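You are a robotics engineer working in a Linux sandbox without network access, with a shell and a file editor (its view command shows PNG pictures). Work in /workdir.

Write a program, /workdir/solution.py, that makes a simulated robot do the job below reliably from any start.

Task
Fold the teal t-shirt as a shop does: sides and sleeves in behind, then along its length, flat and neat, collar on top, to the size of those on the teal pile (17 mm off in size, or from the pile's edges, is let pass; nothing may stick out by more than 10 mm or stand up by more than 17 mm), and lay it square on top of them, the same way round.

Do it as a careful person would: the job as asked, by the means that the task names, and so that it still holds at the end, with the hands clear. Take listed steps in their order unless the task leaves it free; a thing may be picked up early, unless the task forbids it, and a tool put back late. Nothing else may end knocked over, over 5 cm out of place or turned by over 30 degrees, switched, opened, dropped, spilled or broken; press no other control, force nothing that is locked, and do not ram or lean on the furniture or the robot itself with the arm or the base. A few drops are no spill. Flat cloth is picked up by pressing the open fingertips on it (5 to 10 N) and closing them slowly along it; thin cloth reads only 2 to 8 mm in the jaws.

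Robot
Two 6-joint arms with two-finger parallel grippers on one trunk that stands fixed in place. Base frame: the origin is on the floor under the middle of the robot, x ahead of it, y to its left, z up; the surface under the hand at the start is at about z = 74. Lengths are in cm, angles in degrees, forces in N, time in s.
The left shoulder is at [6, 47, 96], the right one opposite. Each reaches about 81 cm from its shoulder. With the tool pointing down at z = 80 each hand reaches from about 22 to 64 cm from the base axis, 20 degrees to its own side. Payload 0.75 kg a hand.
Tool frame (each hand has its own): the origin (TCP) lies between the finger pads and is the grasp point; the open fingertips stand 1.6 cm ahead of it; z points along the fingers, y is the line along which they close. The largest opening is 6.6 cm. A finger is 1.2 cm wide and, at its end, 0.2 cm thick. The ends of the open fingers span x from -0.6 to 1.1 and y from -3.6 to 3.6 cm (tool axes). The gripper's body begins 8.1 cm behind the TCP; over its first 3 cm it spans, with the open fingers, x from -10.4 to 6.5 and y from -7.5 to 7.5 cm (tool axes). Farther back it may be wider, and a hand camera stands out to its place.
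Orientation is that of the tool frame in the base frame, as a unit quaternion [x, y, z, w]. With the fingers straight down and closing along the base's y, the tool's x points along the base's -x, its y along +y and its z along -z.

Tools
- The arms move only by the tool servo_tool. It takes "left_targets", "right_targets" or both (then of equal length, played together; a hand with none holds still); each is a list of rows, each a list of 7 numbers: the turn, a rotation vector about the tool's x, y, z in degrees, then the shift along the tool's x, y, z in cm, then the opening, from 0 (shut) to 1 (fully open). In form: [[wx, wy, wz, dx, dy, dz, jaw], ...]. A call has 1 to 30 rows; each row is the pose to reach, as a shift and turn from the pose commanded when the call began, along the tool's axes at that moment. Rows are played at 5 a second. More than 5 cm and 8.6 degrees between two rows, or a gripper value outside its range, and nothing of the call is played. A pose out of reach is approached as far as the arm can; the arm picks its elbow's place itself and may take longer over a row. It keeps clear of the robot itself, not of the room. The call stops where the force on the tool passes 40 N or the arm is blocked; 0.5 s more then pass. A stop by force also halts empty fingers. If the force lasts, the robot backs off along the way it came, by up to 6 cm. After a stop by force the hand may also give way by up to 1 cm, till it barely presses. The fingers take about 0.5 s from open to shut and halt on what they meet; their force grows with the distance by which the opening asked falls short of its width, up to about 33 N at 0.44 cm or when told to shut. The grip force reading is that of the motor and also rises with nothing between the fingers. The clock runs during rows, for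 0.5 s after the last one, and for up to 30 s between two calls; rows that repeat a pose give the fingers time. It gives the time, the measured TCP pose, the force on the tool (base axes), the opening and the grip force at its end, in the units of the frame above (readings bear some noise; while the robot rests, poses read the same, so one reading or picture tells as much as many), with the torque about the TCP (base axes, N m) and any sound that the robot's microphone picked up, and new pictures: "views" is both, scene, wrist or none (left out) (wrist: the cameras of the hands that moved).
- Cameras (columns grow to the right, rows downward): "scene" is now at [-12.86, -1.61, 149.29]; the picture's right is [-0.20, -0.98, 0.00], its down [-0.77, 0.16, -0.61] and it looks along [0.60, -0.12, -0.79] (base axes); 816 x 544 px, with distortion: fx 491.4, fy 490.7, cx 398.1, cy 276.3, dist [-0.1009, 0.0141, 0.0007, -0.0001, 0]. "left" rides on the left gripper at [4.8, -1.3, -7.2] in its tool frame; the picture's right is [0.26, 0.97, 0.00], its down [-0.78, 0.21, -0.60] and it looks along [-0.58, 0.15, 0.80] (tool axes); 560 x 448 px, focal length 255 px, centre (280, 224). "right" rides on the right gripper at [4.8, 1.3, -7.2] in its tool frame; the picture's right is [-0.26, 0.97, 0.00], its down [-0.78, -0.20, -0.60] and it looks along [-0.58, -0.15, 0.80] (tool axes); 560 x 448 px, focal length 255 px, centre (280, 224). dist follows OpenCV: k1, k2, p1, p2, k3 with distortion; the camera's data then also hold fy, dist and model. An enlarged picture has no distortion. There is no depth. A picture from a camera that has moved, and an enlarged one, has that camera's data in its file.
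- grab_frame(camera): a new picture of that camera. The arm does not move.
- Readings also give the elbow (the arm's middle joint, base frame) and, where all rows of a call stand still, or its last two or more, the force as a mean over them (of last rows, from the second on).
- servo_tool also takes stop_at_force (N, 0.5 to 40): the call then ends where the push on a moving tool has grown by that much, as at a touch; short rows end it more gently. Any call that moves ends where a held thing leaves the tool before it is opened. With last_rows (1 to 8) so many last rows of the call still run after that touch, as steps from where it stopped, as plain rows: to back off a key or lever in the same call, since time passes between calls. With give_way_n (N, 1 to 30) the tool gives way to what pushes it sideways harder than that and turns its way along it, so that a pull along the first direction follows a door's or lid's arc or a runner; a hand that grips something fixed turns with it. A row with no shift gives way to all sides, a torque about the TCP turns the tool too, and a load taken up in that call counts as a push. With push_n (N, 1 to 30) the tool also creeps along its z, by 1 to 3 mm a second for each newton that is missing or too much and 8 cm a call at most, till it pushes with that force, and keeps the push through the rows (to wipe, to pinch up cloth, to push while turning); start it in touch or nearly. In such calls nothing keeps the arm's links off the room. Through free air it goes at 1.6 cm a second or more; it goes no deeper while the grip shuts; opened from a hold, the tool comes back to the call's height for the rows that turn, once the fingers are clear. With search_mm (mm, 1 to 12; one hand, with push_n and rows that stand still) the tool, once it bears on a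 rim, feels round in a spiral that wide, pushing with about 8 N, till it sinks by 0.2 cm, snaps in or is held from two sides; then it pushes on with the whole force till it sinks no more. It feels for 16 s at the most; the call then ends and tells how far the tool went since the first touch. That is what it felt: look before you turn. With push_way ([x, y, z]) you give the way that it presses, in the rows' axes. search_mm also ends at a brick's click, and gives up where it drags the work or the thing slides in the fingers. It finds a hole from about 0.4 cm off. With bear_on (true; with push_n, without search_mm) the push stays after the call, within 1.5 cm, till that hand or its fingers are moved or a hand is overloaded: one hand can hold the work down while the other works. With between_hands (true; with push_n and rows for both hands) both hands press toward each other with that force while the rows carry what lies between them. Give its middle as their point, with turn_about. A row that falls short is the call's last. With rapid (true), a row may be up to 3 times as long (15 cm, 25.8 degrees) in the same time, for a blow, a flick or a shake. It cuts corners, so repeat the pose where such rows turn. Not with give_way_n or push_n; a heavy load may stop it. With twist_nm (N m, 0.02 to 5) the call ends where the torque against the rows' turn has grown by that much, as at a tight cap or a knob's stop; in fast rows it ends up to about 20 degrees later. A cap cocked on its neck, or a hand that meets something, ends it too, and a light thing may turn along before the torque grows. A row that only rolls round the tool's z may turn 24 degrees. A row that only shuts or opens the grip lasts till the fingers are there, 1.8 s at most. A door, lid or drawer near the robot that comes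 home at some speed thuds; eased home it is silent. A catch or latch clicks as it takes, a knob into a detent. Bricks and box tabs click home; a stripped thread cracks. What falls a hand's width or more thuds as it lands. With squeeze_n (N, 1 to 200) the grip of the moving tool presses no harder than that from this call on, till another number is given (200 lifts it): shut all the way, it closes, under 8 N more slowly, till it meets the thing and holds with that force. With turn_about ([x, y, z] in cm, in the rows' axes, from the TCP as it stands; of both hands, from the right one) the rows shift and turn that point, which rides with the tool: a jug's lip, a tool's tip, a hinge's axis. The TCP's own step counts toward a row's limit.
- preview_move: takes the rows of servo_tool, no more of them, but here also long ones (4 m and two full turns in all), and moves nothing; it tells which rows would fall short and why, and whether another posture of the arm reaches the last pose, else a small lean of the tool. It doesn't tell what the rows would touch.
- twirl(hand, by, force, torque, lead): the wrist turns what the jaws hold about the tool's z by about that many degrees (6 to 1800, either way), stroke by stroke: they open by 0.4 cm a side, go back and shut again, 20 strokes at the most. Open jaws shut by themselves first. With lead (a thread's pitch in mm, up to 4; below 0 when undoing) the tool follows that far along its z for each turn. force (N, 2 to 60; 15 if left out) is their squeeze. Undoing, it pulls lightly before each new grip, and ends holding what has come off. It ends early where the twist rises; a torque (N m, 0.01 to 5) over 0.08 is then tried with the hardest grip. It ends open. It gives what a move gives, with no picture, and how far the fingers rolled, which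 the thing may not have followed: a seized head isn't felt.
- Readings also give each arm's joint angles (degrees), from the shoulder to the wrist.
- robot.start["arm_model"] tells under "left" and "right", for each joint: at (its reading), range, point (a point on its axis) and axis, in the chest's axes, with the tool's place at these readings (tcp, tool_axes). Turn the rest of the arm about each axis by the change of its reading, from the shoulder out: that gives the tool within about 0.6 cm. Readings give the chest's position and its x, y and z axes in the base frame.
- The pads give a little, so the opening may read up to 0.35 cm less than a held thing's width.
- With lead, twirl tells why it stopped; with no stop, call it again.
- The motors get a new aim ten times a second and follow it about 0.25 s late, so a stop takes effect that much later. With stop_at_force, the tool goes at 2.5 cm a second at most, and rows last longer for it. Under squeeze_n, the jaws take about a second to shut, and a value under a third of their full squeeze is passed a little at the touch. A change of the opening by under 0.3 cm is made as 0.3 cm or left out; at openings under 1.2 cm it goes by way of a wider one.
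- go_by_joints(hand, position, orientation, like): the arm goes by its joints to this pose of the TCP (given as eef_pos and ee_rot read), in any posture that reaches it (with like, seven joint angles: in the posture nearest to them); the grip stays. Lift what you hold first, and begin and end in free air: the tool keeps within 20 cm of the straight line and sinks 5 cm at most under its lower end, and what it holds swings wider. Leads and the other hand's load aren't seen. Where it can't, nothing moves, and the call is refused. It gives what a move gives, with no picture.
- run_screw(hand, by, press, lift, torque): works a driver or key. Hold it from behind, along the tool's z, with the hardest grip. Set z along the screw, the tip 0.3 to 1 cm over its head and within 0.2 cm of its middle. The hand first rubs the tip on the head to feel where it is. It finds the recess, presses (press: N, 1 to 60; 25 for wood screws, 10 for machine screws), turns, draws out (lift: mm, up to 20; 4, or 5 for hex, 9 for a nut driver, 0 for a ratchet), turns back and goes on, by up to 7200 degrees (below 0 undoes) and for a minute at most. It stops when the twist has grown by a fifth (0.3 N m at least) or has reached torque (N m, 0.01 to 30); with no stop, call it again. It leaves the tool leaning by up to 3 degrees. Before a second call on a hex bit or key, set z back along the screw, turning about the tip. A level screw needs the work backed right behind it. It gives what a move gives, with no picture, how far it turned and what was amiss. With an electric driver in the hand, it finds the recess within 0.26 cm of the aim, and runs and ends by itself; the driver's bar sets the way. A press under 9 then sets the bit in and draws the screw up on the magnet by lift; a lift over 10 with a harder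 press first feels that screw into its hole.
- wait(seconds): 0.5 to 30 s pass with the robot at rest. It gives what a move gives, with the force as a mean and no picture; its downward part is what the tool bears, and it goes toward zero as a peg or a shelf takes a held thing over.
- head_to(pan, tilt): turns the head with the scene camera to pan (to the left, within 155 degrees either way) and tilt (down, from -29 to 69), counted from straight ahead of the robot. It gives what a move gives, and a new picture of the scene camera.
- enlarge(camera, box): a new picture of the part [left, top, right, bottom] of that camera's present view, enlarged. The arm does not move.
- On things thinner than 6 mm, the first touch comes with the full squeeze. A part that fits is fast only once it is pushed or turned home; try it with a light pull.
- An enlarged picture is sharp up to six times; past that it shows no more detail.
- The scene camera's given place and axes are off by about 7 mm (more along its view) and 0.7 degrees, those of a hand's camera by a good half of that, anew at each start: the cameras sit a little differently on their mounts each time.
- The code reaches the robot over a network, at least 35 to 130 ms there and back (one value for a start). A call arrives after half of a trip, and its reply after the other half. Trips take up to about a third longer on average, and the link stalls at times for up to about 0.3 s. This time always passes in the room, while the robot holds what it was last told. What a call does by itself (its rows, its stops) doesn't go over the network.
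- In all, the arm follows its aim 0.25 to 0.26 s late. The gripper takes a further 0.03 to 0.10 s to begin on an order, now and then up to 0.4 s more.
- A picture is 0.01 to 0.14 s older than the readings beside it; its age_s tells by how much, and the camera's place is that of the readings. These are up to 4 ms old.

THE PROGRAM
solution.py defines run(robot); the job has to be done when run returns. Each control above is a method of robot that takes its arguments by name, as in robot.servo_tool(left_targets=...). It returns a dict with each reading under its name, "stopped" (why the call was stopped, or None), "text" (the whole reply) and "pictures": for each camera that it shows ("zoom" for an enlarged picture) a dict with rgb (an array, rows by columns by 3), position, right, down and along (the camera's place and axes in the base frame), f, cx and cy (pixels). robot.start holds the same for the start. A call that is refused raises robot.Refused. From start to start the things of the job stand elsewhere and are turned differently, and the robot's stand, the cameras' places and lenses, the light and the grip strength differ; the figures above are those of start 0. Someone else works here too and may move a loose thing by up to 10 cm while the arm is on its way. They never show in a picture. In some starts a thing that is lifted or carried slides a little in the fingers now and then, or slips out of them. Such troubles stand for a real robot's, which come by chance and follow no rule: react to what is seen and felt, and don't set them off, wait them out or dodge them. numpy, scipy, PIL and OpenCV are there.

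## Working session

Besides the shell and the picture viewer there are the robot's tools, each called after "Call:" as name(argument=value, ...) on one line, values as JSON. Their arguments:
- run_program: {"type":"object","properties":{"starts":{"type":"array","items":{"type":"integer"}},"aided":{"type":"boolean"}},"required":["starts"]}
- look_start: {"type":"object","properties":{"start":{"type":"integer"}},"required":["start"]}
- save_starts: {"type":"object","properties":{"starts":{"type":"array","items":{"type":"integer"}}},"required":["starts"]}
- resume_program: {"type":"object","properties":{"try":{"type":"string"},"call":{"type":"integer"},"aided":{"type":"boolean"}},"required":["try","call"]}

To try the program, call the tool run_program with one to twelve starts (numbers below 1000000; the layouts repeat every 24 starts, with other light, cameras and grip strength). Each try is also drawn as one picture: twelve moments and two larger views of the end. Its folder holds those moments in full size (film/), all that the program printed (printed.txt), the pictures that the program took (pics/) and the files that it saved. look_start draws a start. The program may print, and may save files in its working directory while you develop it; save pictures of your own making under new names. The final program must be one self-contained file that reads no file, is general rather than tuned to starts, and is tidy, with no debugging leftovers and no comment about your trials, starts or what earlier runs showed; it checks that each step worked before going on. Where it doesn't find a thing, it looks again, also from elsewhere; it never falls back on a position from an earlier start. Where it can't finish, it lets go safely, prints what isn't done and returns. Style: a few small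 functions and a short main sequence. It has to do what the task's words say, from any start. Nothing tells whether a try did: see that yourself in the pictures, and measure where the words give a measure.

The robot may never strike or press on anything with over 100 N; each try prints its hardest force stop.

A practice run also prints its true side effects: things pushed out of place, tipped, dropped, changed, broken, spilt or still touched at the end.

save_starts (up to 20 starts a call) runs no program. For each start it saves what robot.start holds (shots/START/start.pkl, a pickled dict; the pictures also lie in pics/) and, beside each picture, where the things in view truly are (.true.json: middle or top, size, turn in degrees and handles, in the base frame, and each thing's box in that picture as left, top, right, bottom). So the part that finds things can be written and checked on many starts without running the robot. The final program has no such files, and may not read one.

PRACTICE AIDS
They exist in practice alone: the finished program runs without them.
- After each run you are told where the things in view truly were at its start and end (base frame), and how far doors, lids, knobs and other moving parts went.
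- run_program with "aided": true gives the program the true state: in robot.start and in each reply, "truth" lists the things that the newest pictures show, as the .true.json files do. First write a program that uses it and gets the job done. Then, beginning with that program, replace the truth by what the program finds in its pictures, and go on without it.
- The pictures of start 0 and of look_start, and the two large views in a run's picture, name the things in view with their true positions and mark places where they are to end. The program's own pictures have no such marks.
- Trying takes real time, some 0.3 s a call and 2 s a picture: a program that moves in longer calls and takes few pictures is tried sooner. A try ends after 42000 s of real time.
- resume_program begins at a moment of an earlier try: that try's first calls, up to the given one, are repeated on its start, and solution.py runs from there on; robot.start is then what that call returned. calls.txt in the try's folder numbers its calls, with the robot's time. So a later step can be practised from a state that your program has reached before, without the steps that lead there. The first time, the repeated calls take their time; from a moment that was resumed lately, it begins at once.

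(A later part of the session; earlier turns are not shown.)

```bash
cd /workdir; cat dev/fake.py dev/drye.py dev/ik.py dev/mont.py dev/gridview.py; cat tmp/p5.py
```

```text
import pickle,numpy as np,cv2,ik
from scipy.spatial.transform import Rotation as Ro
SH={'left':np.array([6,47,96.]),'right':np.array([6,-47,96.])}
class Fake:
    class Refused(Exception): pass
    def __init__(s,n=0):
        s.start=pickle.load(open(f'/workdir/shots/{n}/start.pkl','rb')); s.r=dict(s.start); s.r['text']=''; s.r['stopped']=None
    prev={'left':None,'right':None}
    def go_by_joints(s,hand,position,orientation):
        s.r=dict(s.r); s.r[hand+'_eef_pos']=position; s.r[hand+'_ee_rot']=orientation; return s.r
    def check(s,k):
        n=len(k.get('left_targets') or k.get('right_targets')); worst={}
        for i in range(n):
            B={}
            for h in SH:
                p=np.array(s.r[h+'_eef_pos']); R=Ro.from_quat(s.r[h+'_ee_rot']); w=k[h+'_targets'][i] if h+'_targets' in k else [0]*7
                q=p+R.apply(w[3:6]); Q=(R*Ro.from_rotvec(w[:3],degrees=True)).as_matrix(); old=s.prev[h]; j,e,wr=ik.joints(h,q,Q,old); s.prev[h]=j; P,r=B[h]=ik.arm(h,q,Q,e,wr)
                pl=(np.hypot(np.maximum(P[:,0]-19.3,0),np.maximum(P[:,2]-80,0))-r).min(); tb=(P[:,2]-r).min()-74
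                if pl<2.3: worst[h+' PLATE']=min(round(pl,1),worst.get(h+' PLATE',9))
                if tb<1: worst[h+' TABLE']=round(tb,1)
                if abs(j[0])>172 or abs(j[2])>172 or not -103<j[1]<124: worst[h+' JOINT']=j.round()
                if old is not None and np.abs(j-old).max()>45: worst[h+' JUMP']=(j-old).round()
            g=(np.linalg.norm(B['left'][0][:,None]-B['right'][0],axis=2)-B['left'][1][:,None]-B['right'][1]).min()
            if g<1: worst['GAP']=min(round(g,1),worst.get('GAP',9))
        return ' '.join(f'!!{a} {b}' for a,b in worst.items())
    def servo_tool(s,**k):
        r=dict(s.r); n=0; r['text']=s.check(k)
        for h in SH:
            rows=k.get(h+'_targets')
            if rows is None: continue
            assert 1<=len(rows)<=30 and n in (0,len(rows)); n=len(rows)
            p=np.array(r[h+'_eef_pos']); R=Ro.from_quat(r[h+'_ee_rot']); lp,lR=p,R
            for w in rows:
                q=p+R.apply(w[3:6]); Q=R*Ro.from_rotvec(w[:3],degrees=True); m=3 if k.get('rapid') else 1
                assert np.linalg.norm(q-lp)<=5*m,('step',np.linalg.norm(q-lp)); assert np.degrees((lR.inv()*Q).magnitude())<=8.6*m,'turn'
                assert np.linalg.norm(q-20*Q.as_matrix()[:,2]-SH[h])<58.7,'reach'; assert 0<=w[6]<=1
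                lp,lR=q,Q
            r[h+'_eef_pos']=list(lp); r[h+'_ee_rot']=list(lR.as_quat()); r[h+'_opening']=max(.3,6.6*w[6])
        r['time']+=n*.2+.5; s.r=r; return r
    def head_to(s,**k): return s.r
    def grab_frame(s,**k): return s.r
    def wait(s,**k): return s.r
    def enlarge(s,camera,box): return dict(s.r,pictures={'zoom':s.start['pictures'][camera]})
import sys,os,numpy as np,pickle,json,re
os.makedirs('/workdir/tmp/dry_start54',exist_ok=True); os.chdir('/workdir/tmp/dry_start54'); sys.path[:0]=['/workdir','/workdir/dev']
import core,fake,importlib
from core import *
E=importlib.import_module(sys.argv[1])
r=fake.Fake(6)
for h in SHOULDER:
    R=tool(bearing(h,PARK[h])/2); r.r[h+'_eef_pos']=list(np.array(PARK[h])-TIP*R[:,2]); r.r[h+'_ee_rot']=list(Rotation.from_matrix(R).as_quat()); r.r[h+'_ft_force']=[0,0,7]
r.start=r.r
strip=pickle.load(open('/workdir/runs/015_start54/11_strip.pkl','rb'))[0]; half=pickle.load(open('/workdir/runs/015_start54/14_half.pkl','rb'))[0]
def look(tag,h=0):
    E.log('==',tag); F=Frame((43.18,41.62),82.4)
    return None,{'strip':strip,'slid':Frame((38,51),88)(F.local(strip)),'shifted':Frame((39,6),88)(F.local(strip)),'drawn':Frame((41,16),88)(F.local(strip)),'half':Frame((41,16),88)(along(FOLDED*1.04)[0])}.get(tag,half)
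E.whole=lambda t,n:(None,Frame((37.5,23),89)(Frame((43.18,41.62),82.4).local(strip))); E.look=look; import b6; b6.look=look
E.find_pile=core.find_pile=lambda eye,g:(g,g(along(FOLDED)[0]+[0,11]))
core.Eye.from_above=lambda s,**k:np.zeros((740,1360,3),'u1'); E.close_up=lambda *a:0; E.truth=lambda r:None
try: E.run(r)
except AttributeError as e: print(e)
print('\n'.join(re.sub(r' e\[.*?\]| F\[.*?\]| g\d+','',l)[:190] for l in open('log.txt').read().split('\n') if 'dump' not in l and 'edge -' not in l and 'edge 1' not in l))
import numpy as np
from scipy.spatial.transform import Rotation as Ro
SH={'left':np.array([6,47,96.]),'right':np.array([6,-47,96.])}
L1,L2=30.6,30.05
def joints(h,tcp,R,prev=None):
    """returns j5,j6,j7 (deg), elbow, wrist; sign convention as for the right arm"""
    w=tcp-20*R[:,2]; d=w-SH[h]; b=np.arctan2(d[1],d[0]); r=np.hypot(d[0],d[1]); D=min(np.linalg.norm(d),L1+L2-1e-3)
    a=np.arctan2(d[2],r)+np.arccos((D*D+L1*L1-L2*L2)/(2*D*L1)); o=np.array([np.cos(b),np.sin(b),0])
    e=SH[h]+L1*(np.cos(a)*o+[0,0,np.sin(a)]); f=(w-e)/np.linalg.norm(w-e); y=np.array([-np.sin(b),np.cos(b),0]); x=np.cross(y,f)
    M=np.array([x,y,f])@R
    j5,j6,j7=Ro.from_matrix(M).as_euler('ZYZ',degrees=True)
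    c=[np.array([j5,j6,j7]),np.array([j5+180,-j6,j7+180])]
    if prev is None: return c[0] if abs(j5)<=90 else (c[1]+180)%360-180,e,w
    c=[prev+(v-prev+180)%360-180 for v in c]
    return min(c,key=lambda v:np.abs(v-prev).sum()),e,w
def body(tcp,R):
    """sample points (with radii) of a hand"""
    P=[(0,y,-9.3,1.6) for y in np.linspace(-6,6,7)]+[(x,0,-11,2.4) for x in (-8,-6,-4)]+[(4.9,0,-8,1.7)]+[(0,0,z,3) for z in (-12,-15,-18,-20)]+[(0,0,z,1.2) for z in (-6,-3)]
    P=np.array(P,float); return tcp+P[:,:3]@R.T,P[:,3]
def arm(h,tcp,R,e,w):
    p,r=body(tcp,R); t=np.linspace(0,1,8)[:,None]
    return np.vstack([p,e+(w-e)*t]),np.append(r,[3]*8)
import sys,cv2,numpy as np,glob
def mont(files,cols,w,out='/workdir/tmp/a.jpg',crop=None):
    ims=[]
    for f in files:
        im=cv2.imread(f) if isinstance(f,str) else f
        if crop: im=im[crop[1]:crop[3],crop[0]:crop[2]]
        h=int(w*.72); s=min(w/im.shape[1],h/im.shape[0]); im=cv2.resize(im,None,fx=s,fy=s,interpolation=cv2.INTER_AREA)
        c=np.zeros((h,w,3),'u1'); c[:im.shape[0],:im.shape[1]]=im[:h,:w]
        if isinstance(f,str): cv2.putText(c,f.split('runs/')[-1].replace('pics/','').replace('start','s')[:-4],(3,14),0,.45,(0,0,255),1)
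        ims.append(c)
    while len(ims)%cols: ims.append(ims[0]*0)
    cv2.imwrite(out,np.vstack([np.hstack(ims[i:i+cols]) for i in range(0,len(ims),cols)]),[1,88])
if __name__=='__main__':
    mont(sys.argv[3:],int(sys.argv[1]),int(sys.argv[2]))
import sys,cv2,numpy as np,pickle
sys.path.insert(0,'/workdir/dev')
from core import *
def gridview(f,x=(22,72),y=(-10,52),z=1.5,marks=True):
    im=cv2.imread(f) if isinstance(f,str) else f.copy()
    a=to_map((x[1],y[1])).astype(int); b=to_map((x[0],y[0])).astype(int)
    im=cv2.resize(im[a[1]:b[1],a[0]:b[0]],None,fx=z,fy=z,interpolation=cv2.INTER_CUBIC)
    P=lambda xy: tuple(np.int32(np.round((to_map(xy)-a)*z)).tolist())
    for X in range(int(np.ceil(x[0]/5)*5),x[1]+1,5):
        cv2.putText(im,str(X),(2,P((X,0))[1]+4),0,.4,(0,0,0),1)
        for Y in range(int(np.ceil(y[0]/5)*5),y[1]+1,5): cv2.circle(im,P((X,Y)),1,(0,0,255),-1)
    for Y in range(int(np.ceil(y[0]/5)*5),y[1]+1,5): cv2.putText(im,str(Y),(P((0,Y))[0]-8,12),0,.4,(0,0,0),1)
    if isinstance(f,str):
        cv2.putText(im,f.split('runs/')[-1][:-4],(25,28),0,.45,(0,0,255),1)
        if marks:
            try:
                for t in pickle.load(open(f[:-3]+'pkl','rb')):
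                    if isinstance(t,dict) and 'own_corners' in t:
                        for i,c in enumerate(t['own_corners']+[t['neck']]):
                            cv2.circle(im,P(c[:2]),3,(255,0,255),-1); cv2.putText(im,'0123n'[i],P(c[:2]),0,.5,(255,0,255),1)
            except Exception as e: pass
    return im
def sheet(ims,cols,out='/workdir/tmp/a.jpg'):
    ims=list(ims)
    while len(ims)%cols: ims.append(ims[0]*0)
    cv2.imwrite(out,np.vstack([np.hstack(ims[i:i+cols]) for i in range(0,len(ims),cols)]),[1,88])
import sys,time; sys.path.insert(0,'/workdir/dev'); import core,fake; from core import *
L="0 (39.9,-35.2,-13) 1 (39.6,-25.3,7) 2 (39.5,-22.3,-6) 3 (48.8,-43,-21) 4 (46.4,-31.4,1) 5 (41.8,-29.6,-23) 6 (56.6,-19.8,14) 7 (37,-35.1,3) 8 (40.5,-30.1,-18) 9 (43,-29.7,31) 10 (52.2,-20.1,-14) 11 (39.5,-34.3,26) 12 (49,-25.5,-12) 13 (55.5,-23.8,-12) 14 (44.9,-25.2,-14) 15 (54.7,-14.6,-28) 16 (40.8,-31.3,6) 17 (47.5,-25.6,-14) 18 (52.2,-17.7,-12) 19 (43.9,-29.7,-11) 20 (41,-39.8,1) 21 (42.4,-45.6,-28) 22 (52.6,-20.5,31) 23 (41.6,-23.8,-30)".split()
rng=np.random.default_rng(0)
core.find_pile=lambda e,g:(Frame(g.origin+rng.normal(0,.7,2),g.heading+rng.normal(0,2.5)),None); S=['']; T=[]
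pp=core.plan_push
def plan(*a):
    t=time.process_time(); r=pp(*a); T.append(time.process_time()-t); return r
core.plan_push=plan
def lg(*a):
    if a[0]=='move' and a[1].reply['text']: S[0]+=a[1].reply['text']
    if a[0]=='expect': S[0]+=f' >({a[1][0]:.0f},{a[1][1]:.0f},{a[2]:.0f})'
core.log=lg
for k,v in zip(L[::2],L[1::2]):
    v=eval(v); home=Frame(v[:2],v[2]); r=fake.Fake(0); r.prev={'left':None,'right':None}; arms=Arms(r); arms.park('left','right'); S[0]=f'{k} {v}'
    try: p=slide_pile(arms,None,home,Frame((36.8,-9),-90),1.7,1); S[0]+=' |'; t=arms.reply['time']; slide_pile(arms,None,p,home,3.2,20); S[0]+=f" {arms.reply['time']-t:.0f}s"
    except Trouble as e: S[0]+=str(e)
    print(S[0])
print(np.mean(T))
```

```bash
cd /workdir; python3 dev/mont.py 3 640 runs/023_start54/{03_z_slid,04_z_pile,06_z_drawn,07_z_mid,09_z_end}.png runs/023_start54/pics/$(ls runs/023_start54/pics | grep left.png | tail -1)
```

```text
(no output)
```

View /workdir/tmp/a.jpg

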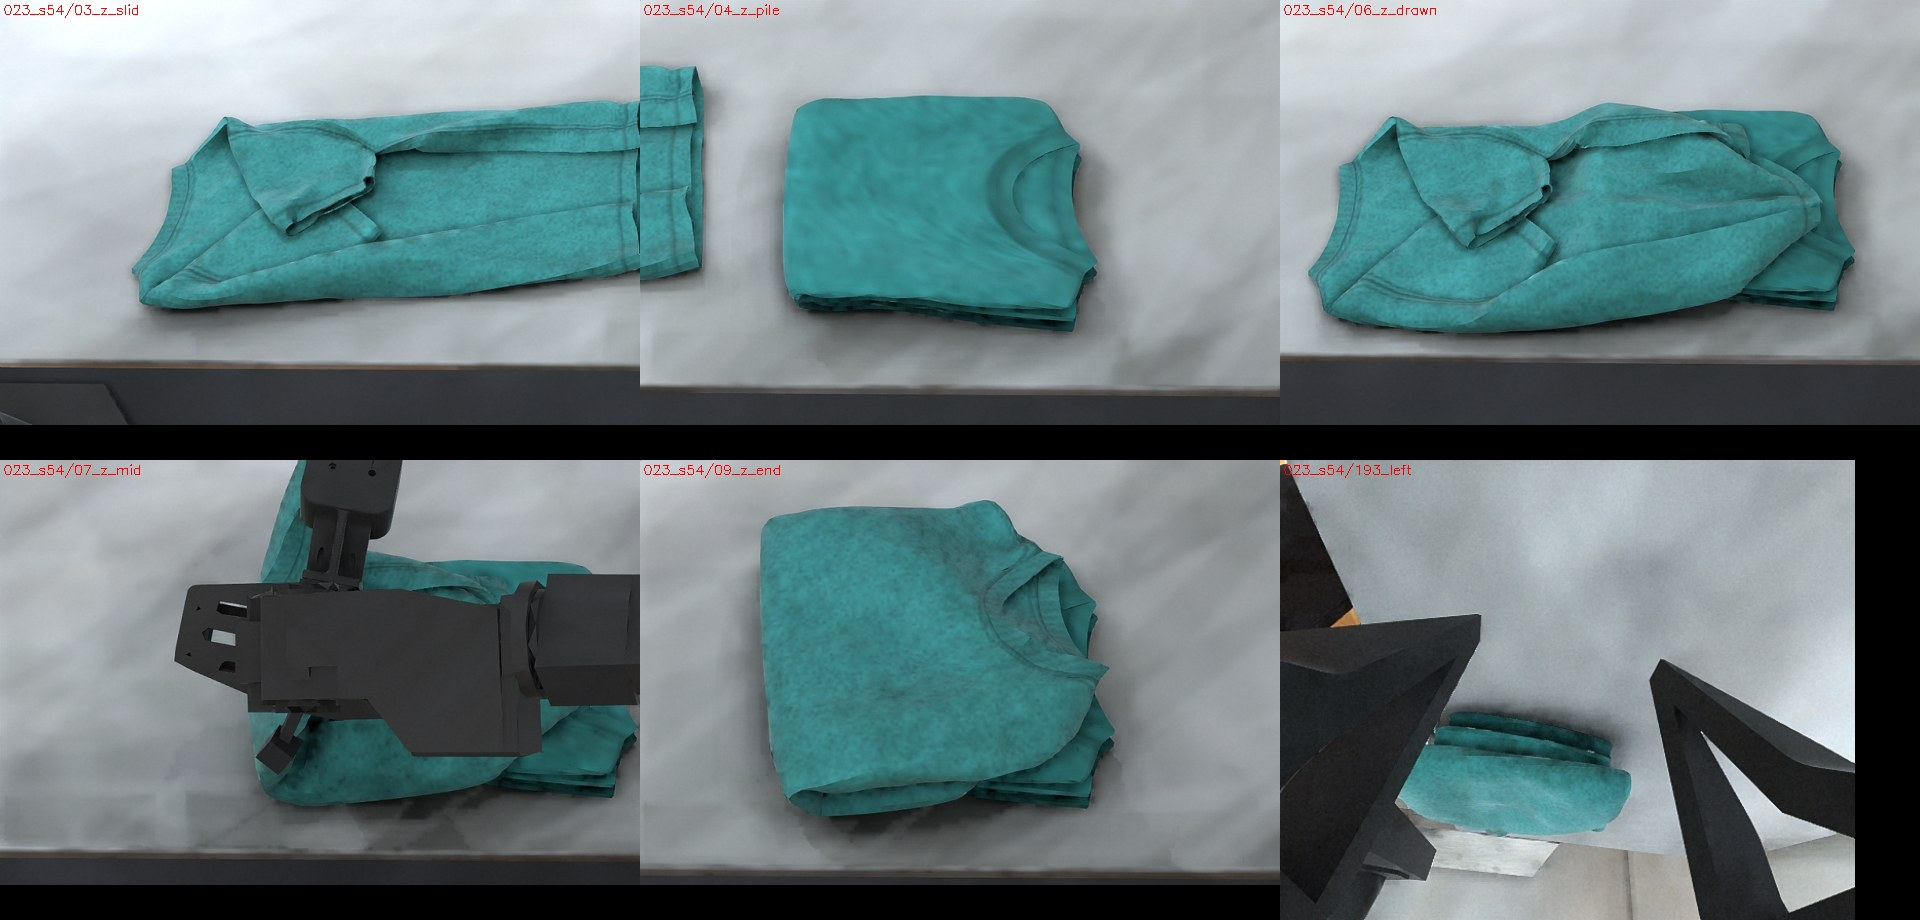

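```bash
cd /workdir; cat runs/0{15,18,21,22,23}*/log.txt | grep -o "o0\.[0-9]* g[0-9]*" | sort | uniq -c | sort -k2 | awk '{printf "%s:%s,%s  ", $1,$2,$3} END{print ""}'; grep -h "o0\.[0-9]* g[0-9] " runs/0{15,18,21,22}*/log.txt | cut -c1-220 | head -20; echo; grep -n "o0\." runs/022*/log.txt | cut -c1-250 | head -30
```

```text
1:o0.00,g17  2:o0.00,g18  2:o0.00,g19  2:o0.00,g21  5:o0.00,g22  3:o0.00,g23  9:o0.00,g24  8:o0.00,g25  19:o0.00,g26  1:o0.06,g33  2:o0.14,g32  1:o0.14,g33  1:o0.14,g34  3:o0.15,g33  2:o0.16,g33  1:o0.17,g24  6:o0.17,g33  2:o0.17,g34  2:o0.18,g0  3:o0.18,g8  5:o0.19,g23  3:o0.19,g32  8:o0.19,g33  8:o0.20,g33  1:o0.20,g34  4:o0.21,g22  1:o0.21,g9  2:o0.22,g32  14:o0.22,g33  2:o0.23,g16  1:o0.23,g17  2:o0.23,g21  2:o0.23,g22  1:o0.23,g24  1:o0.23,g32  6:o0.23,g33  10:o0.24,g33  2:o0.25,g15  2:o0.25,g17  5:o0.25,g20  3:o0.25,g33  3:o0.26,g17  1:o0.26,g18  1:o0.26,g22  1:o0.26,g23  1:o0.26,g33  4:o0.27,g24  3:o0.27,g25  1:o0.27,g26  5:o0.27,g33  3:o0.28,g15  5:o0.28,g23  1:o0.28,g24  4:o0.28,g33  6:o0.29,g22  10:o0.29,g33  1:o0.29,g34  2:o0.30,g21  1:o0.30,g22  2:o0.30,g23  5:o0.30,g24  1:o0.30,g25  1:o0.30,g26  2:o0.30,g27  7:o0.30,g28  2:o0.30,g30  1:o0.30,g32  4:o0.30,g33  5:o0.31,g13  1:o0.31,g21  9:o0.31,g22  11:o0.31,g23  1:o0.31,g24  5:o0.31,g31  1:o0.31,g32  11:o0.31,g33  1:o0.32,g18  3:o0.32,g21  1:o0.32,g22  5:o0.32,g23  4:o0.32,g24  1:o0.32,g27  3:o0.32,g33  1:o0.33,g10  1:o0.33,g12  1:o0.33,g13  4:o0.33,g27  2:o0.33,g28  2:o0.33,g30  19:o0.33,g33  1:o0.33,g34  1:o0.33,g9  1:o0.34,g17  1:o0.34,g21  16:o0.34,g22  4:o0.34,g23  7:o0.34,g24  3:o0.34,g26  1:o0.34,g27  2:o0.34,g28  6:o0.34,g29  1:o0.34,g3  2:o0.34,g31  5:o0.34,g32  10:o0.34,g33  2:o0.34,g34  2:o0.34,g4  1:o0.34,g5  1:o0.34,g6  2:o0.34,g7  1:o0.35,g10  3:o0.35,g11  2:o0.35,g16  1:o0.35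,g20  4:o0.35,g21  3:o0.35,g27  2:o0.35,g28  1:o0.35,g29  1:o0.35,g32  11:o0.35,g33  1:o0.35,g34  2:o0.35,g4  2:o0.36,g10  1:o0.36,g13  1:o0.36,g14  1:o0.36,g21  4:o0.36,g22  1:o0.36,g23  3:o0.36,g24  2:o0.36,g28  4:o0.36,g29  4:o0.36,g30  2:o0.36,g32  19:o0.36,g33  1:o0.36,g34  1:o0.36,g4  2:o0.36,g7  3:o0.36,g8  2:o0.36,g9  1:o0.37,g15  1:o0.37,g17  2:o0.37,g21  1:o0.37,g7  2:o0.37,g8  1:o0.38,g11  1:o0.38,g24  1:o0.38,g31  6:o0.38,g33  1:o0.38,g34  2:o0.38,g6  5:o0.39,g12  1:o0.39,g13  2:o0.39,g16  1:o0.39,g17  2:o0.39,g31  5:o0.39,g33  1:o0.39,g5  6:o0.39,g8  1:o0.39,g9  2:o0.40,g2  1:o0.40,g24  2:o0.40,g3  3:o0.40,g33  1:o0.40,g4  1:o0.40,g6  1:o0.40,g7  1:o0.40,g8  1:o0.40,g9  3:o0.41,g10  1:o0.41,g9  1:o0.42,g12  1:o0.42,g14  1:o0.42,g16  5:o0.42,g3  5:o0.42,g33  7:o0.42,g4  1:o0.42,g7  1:o0.42,g9  5:o0.43,g23  2:o0.43,g4  1:o0.43,g7  2:o0.44,g24  1:o0.44,g4  1:o0.44,g5  1:o0.45,g21  7:o0.45,g33  1:o0.45,g4  2:o0.45,g5  3:o0.45,g6  1:o0.46,g3  2:o0.46,g33  1:o0.47,g23  1:o0.47,g4  2:o0.47,g5  5:o0.47,g6  1:o0.48,g22  2:o0.48,g3  1:o0.48,g33  4:o0.48,g4  1:o0.48,g6  1:o0.49,g4  2:o0.49,g6  1:o0.50,g33  1:o0.51,g33  1:o0.51,g6  1:o0.52,g20  1:o0.52,g21  1:o0.52,g22  3:o0.53,g33  1:o0.53,g5  1:o0.55,g23  1:o0.55,g3  2:o0.55,g5  1:o0.55,g7  1:o0.56,g14  5:o0.58,g6  1:o0.59,g23  1:o0.60,g12  1:o0.61,g20  1:o0.62,g20  1:o0.65,g14  1:o0.65,g2  1:o0.66,g4  2:o0.67,g22  1:o0.68,g14  1:o0.69,g15  1:o0.70,g23  1:o0.70,g24  1:o0.71,g17  1:o0.71,g18  1:o0.74,g6  1:o0.75,g16  1:o0.76,g14  1:o0.80,g8  1:o0.81,g17  1:o0.83,g16  
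  t=135.5 | r [65. -2. 41.] e[-0.5 -0.3  0.1] lean77 F[-8 -6 -2] o0.40 g3 | l [77.1 35.1 41. ] e[-0.1 -0.1  0.1] lean69 F[-9  2 -5] o0.34 g22
  t=140.1 | r [26.   2.   1.5] e[0.2 0.4 1. ] lean3 F[1 0 2] o0.40 g4 | l [33.3 40.4  1.5] e[ 0.3 -0.1  0.5] lean13 F[ 2 -1  1] o0.34 g22
  t=155.1 | r [51.5  1.8 -0.9] e[1.5 0.1 1.9] lean32 F[ 8  4 11] o0.36 g4 | l [60.4 29.9 -0.7] e[ 0.5 -1.   1. ] lean16 F[ 8 -5  9] o0.48 g3
  t=156.7 | r [53.6  0.4  3.2] e[-0.6 -0.2 -2.2] lean32 F[ 0  1 -1] o0.34 g3 | l [60.9 28.5  3. ] e[-0.5  0.1 -1.2] lean16 F[ 0  0 -1] o0.24 g33
  t=206.5 | r [29.4  3.5  0.3] e[0.1 0.2 0.2] lean11 F[-3 -8  3] o0.58 g6 | l [44.6  1.1  1.4] e[-0.4 -0.5 -0.6] lean19 F[ 1 -2  2] o0.31 g33 the left forearm leant on something, up to 9 N stops so far: 4
  t=207.6 | r [29.5  2.5  2.8] e[-0.6 -0.  -2.3] lean11 F[ 3  8 -3] o0.58 g6 | l [43.7 -0.2  3. ] e[-0.4  0.4 -1.6] lean19 F[-2  4 -1] o0.31 g33 stops so far: 4
  t=210.0 | r [ 27.3 -10.1  20. ] e[-0.   0.4 -1.7] lean6 F[3 6 0] o0.58 g6 | l [ 41.8 -12.8  20. ] e[-0.3  0.3 -1.8] lean38 F[-1  4 -2] o0.29 g33 stops so far: 4
  t=214.0 | r [31.5 15.4  2.3] e[ 0.1 -0.2  0. ] lean27 F[ -3 -12   2] o0.58 g6 | l [46.  12.7  2.3] e[-0.6 -0.5 -1.2] lean0 F[ 6 -6  2] o0.29 g33 stops so far: 4
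  t=214.9 | r [31.4 15.5  2.3] e[ 0.1 -0.1 -0. ] lean28 F[ -2 -11   1] o0.58 g6 | l [46.6 13.1  2.3] e[-0.8 -0.5 -1.1] lean0 F[ 0 -2  1] o0.29 g33 stops so far: 4
  t=207.9 | r [32.9  1.6  3.1] e[-0.1  0.7 -0.9] lean27 F[0 1 2] o0.00 g25 | l [48.8  3.4  3.2] e[ 0.   0.8 -0.5] lean29 F[-5  8  2] o0.18 g0 left hand out of reach, approached as far as the arm can: row 1 (row 1: the ar
  t=294.1 | r [33.  19.   2.3] e[ 0.2 -1.3  0.7] lean38 F[ -1 -10   3] o0.06 g33 | l [48.9 17.2  2.3] e[-0.5 -0.2 -1.8] lean0 F[ 5 -5 -2] o0.18 g8 right hand out of reach, approached as far as the arm can: row 15 (row 15
  t=121.7 | r [48.4  9.5 -0.4] e[0.4 0.3 1.1] lean38 F[-5 -6  4] o0.55 g3 | l [55.5 35.4 -0.8] e[ 0.5 -0.5  1. ] lean0 F[-1  0 12] o0.34 g22
  t=147.6 | r [46.1 -1.  -0.9] e[0.4 0.5 1.4] lean12 F[-2 -1 10] o0.65 g2 | l [53.9 25.9 -0.8] e[ 0.5 -0.3  0.9] lean0 F[ 0  0 10] o0.34 g22
  t=185.4 | l [43.1  0.2  0.1] e[ 2.4  1.5 -0.2] lean12 F[26 -9  5] T[-0.09  1.71 -0.31] o0.49 g6 | r [32.8  2.1 -0. ] e[-2.8  1.1  0.5] lean2 F[-21  -8  13] T[ 0.12 -2.26  0.27] o0.36 g33
  t=186.4 | l [43.6  0.6  2.9] e[ 1.2  1.6 -2.9] lean12 F[ 22 -12  -8] T[0.27 0.94 0.29] o0.47 g5 | r [32.4  2.1  2.7] e[-2.8  0.8 -1.7] lean2 F[-12  12   4] T[-0.35 -1.91  0.76] o0.36 g33
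  t=187.5 | l [43.6  0.6  7.9] e[ 0.7  2.1 -3.8] lean12 F[17 -4 -8] T[0.03 1.2  0.06] o0.45 g4 | r [32.4  2.1  7.7] e[-3.3  0.8 -2.4] lean2 F[-16   2   2] T[-0.09 -1.88  0.67] o0.35 g33
  t=220.9 | l [43.3 -0.9  0.4] e[ 0.4  0.4 -0.5] lean16 F[ 8 -6  8] T[ 0.03  0.12 -0.02] o0.42 g7 | r [32.2  2.2  0.5] e[-0.4  0.2  0.3] lean16 F[-5 -4  9] T[ 0.02 -0.06 -0.04] o0.55 g7
  t=273.2 | l [41.9 22.6  0.2] e[ 0.4  0.1 -0.1] lean14 F[ 7 -1 10] T[ 0.06  0.16 -0.03] o0.55 g5 | r [30.5 21.9  1.7] e[-0.5 -0.2 -0.4] lean44 F[-4 -7  6] T[-0.07  0.03  0.  ] o0.42 g33
  t=274.2 | l [42.  22.8  3.8] e[-0.6  0.4 -2. ] lean14 F[ 3 -1 -3] T[-0.02 -0.18  0.02] o0.55 g5 | r [29.5 21.4  3.8] e[ 0.  -0.6 -2.5] lean44 F[4 8 0] T[ 0.13 -0.05 -0.03] o0.42 g33

42:  t=220.9 | l [43.3 -0.9  0.4] e[ 0.4  0.4 -0.5] lean16 F[ 8 -6  8] T[ 0.03  0.12 -0.02] o0.42 g7 | r [32.2  2.2  0.5] e[-0.4  0.2  0.3] lean16 F[-5 -4  9] T[ 0.02 -0.06 -0.04] o0.55 g7
43:  t=222.4 | l [43.8 -0.1  3. ] e[-0.7  0.7 -2.9] lean16 F[ 7 -7 -2] T[-0.06  0.02  0.04] o0.20 g33 | r [32.   2.1  3. ] e[-0.5 -0.5 -2.2] lean16 F[ 2  4 -1] T[ 0.11 -0.05 -0.02] o0.49 g4
47:  t=225.9 | l [47.  -8.9 19. ] e[-0.3  0.6 -4.2] lean38 F[ 0  0 -2] T[0.14 0.09 0.  ] o0.20 g33 | r [33.8 -8.3 19. ] e[-0.4  0.1 -2.2] lean18 F[ 3  5 -2] T[ 0.11 -0.03 -0.04] o0.33 g33
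51:  t=230.2 | l [44.8 20.8  3. ] e[-1.1  0.5 -2. ] lean18 F[ 8 -4 -3] T[0.05 0.11 0.04] o0.20 g33 | r [31.6 20.3  3. ] e[ 0.2 -0.7 -1.2] lean41 F[ -2 -10   3] T[-0.08  0.05 -0.1 ] o0.31 g33
52:  t=231.1 | l [46.  20.3  3. ] e[-0.7  0.3 -0.6] lean18 F[-6  3  1] T[-0.09 -0.07  0.06] o0.20 g33 | r [31.4 21.   3. ] e[ 0.3 -0.7 -1.1] lean43 F[-2 -8  3] T[-0.09  0.03 -0.08] o0.31 g33
81:  t=250.2 | l [42.1 22.9  0.8] e[ 0.3  0.1 -0.7] lean14 F[ 6 -2  2] T[ 0.03  0.13 -0.06] o0.33 g33 | r [29.7 20.8  2.4] e[-0.3 -0.  -0.3] lean39 F[ -4 -10   2] T[-0.05 -0.01  0.04] o0.00 g22
82:  t=251.2 | l [42.7 22.9  3.8] e[-0.6  0.3 -1.6] lean14 F[-2  0 -4] T[-0.01 -0.12  0.08] o0.31 g33 | r [28.8 21.3  3.8] e[ 0.1 -0.3 -1.7] lean39 F[ 3  7 -2] T[ 0.13 -0.05 -0.02] o0.00 g23
104:  t=273.2 | l [41.9 22.6  0.2] e[ 0.4  0.1 -0.1] lean14 F[ 7 -1 10] T[ 0.06  0.16 -0.03] o0.55 g5 | r [30.5 21.9  1.7] e[-0.5 -0.2 -0.4] lean44 F[-4 -7  6] T[-0.07  0.03  0.  ] o0.42 g33
105:  t=274.2 | l [42.  22.8  3.8] e[-0.6  0.4 -2. ] lean14 F[ 3 -1 -3] T[-0.02 -0.18  0.02] o0.55 g5 | r [29.5 21.4  3.8] e[ 0.  -0.6 -2.5] lean44 F[4 8 0] T[ 0.13 -0.05 -0.03] o0.42 g33
106:  t=281.0 | l [ 27.2 -14.3  26.6] e[-0.2  0.4 -1.5] lean48 F[-1  5 -2] T[ 0.14  0.07 -0.08] o0.33 g34 | r [ 30.3 -29.   26.6] e[ 0.   0.3 -0.4] lean46 F[ 3  2 -1] T[-0.01 -0.08 -0.1 ] o0.40 g33
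107:  t=282.1 | l [ 25.8 -16.2  26.6] e[-0.2  0.5 -1.1] lean48 F[-2  5 -1] T[ 0.02  0.06 -0.04] o0.33 g33 | r [ 29.9 -30.9  26.6] e[0.  0.2 0.1] lean48 F[0 2 1] T[ 0.   -0.07 -0.1 ] o0.40 g33
109:  t=286.2 | l [ 42.5 -11.5   7.2] e[-0.3  0.1 -0.8] lean58 F[-2  0  2] T[ 0.07 -0.12  0.07] o0.33 g33 | r [ 46.6 -26.2   7.2] e[-0.5  0.  -0.5] lean58 F[-5  0  2] T[-0.06 -0.07  0.05] o0.38 g34
```

```bash
cd /workdir; python3 dev/mont.py 4 480 runs/023_start54/pics/{182_left,182_right,183_left,183_right}.png runs/023_start54/pics/18[5-9]_{left,right}.png runs/023_start54/pics/167_scene.png runs/023_start54/pics/168_scene.png 2>&1 | tail -1; ls runs/023_start54/pics | grep -v json | tr '\n' ' '
```

```text
116_zoom.png 117_scene.png 119_zoom.png 120_zoom.png 124_left.png 128_zoom.png 129_zoom.png 130_zoom.png 136_zoom.png 142_zoom.png 148_zoom.png 154_zoom.png 159_zoom.png 160_zoom.png 166_right.png 167_right.png 167_scene.png 168_right.png 168_scene.png 172_zoom.png 173_zoom.png 182_left.png 182_right.png 183_left.png 183_right.png 183_scene.png 184_zoom.png 185_left.png 185_right.png 185_scene.png 191_zoom.png 192_zoom.png 193_left.png 
```

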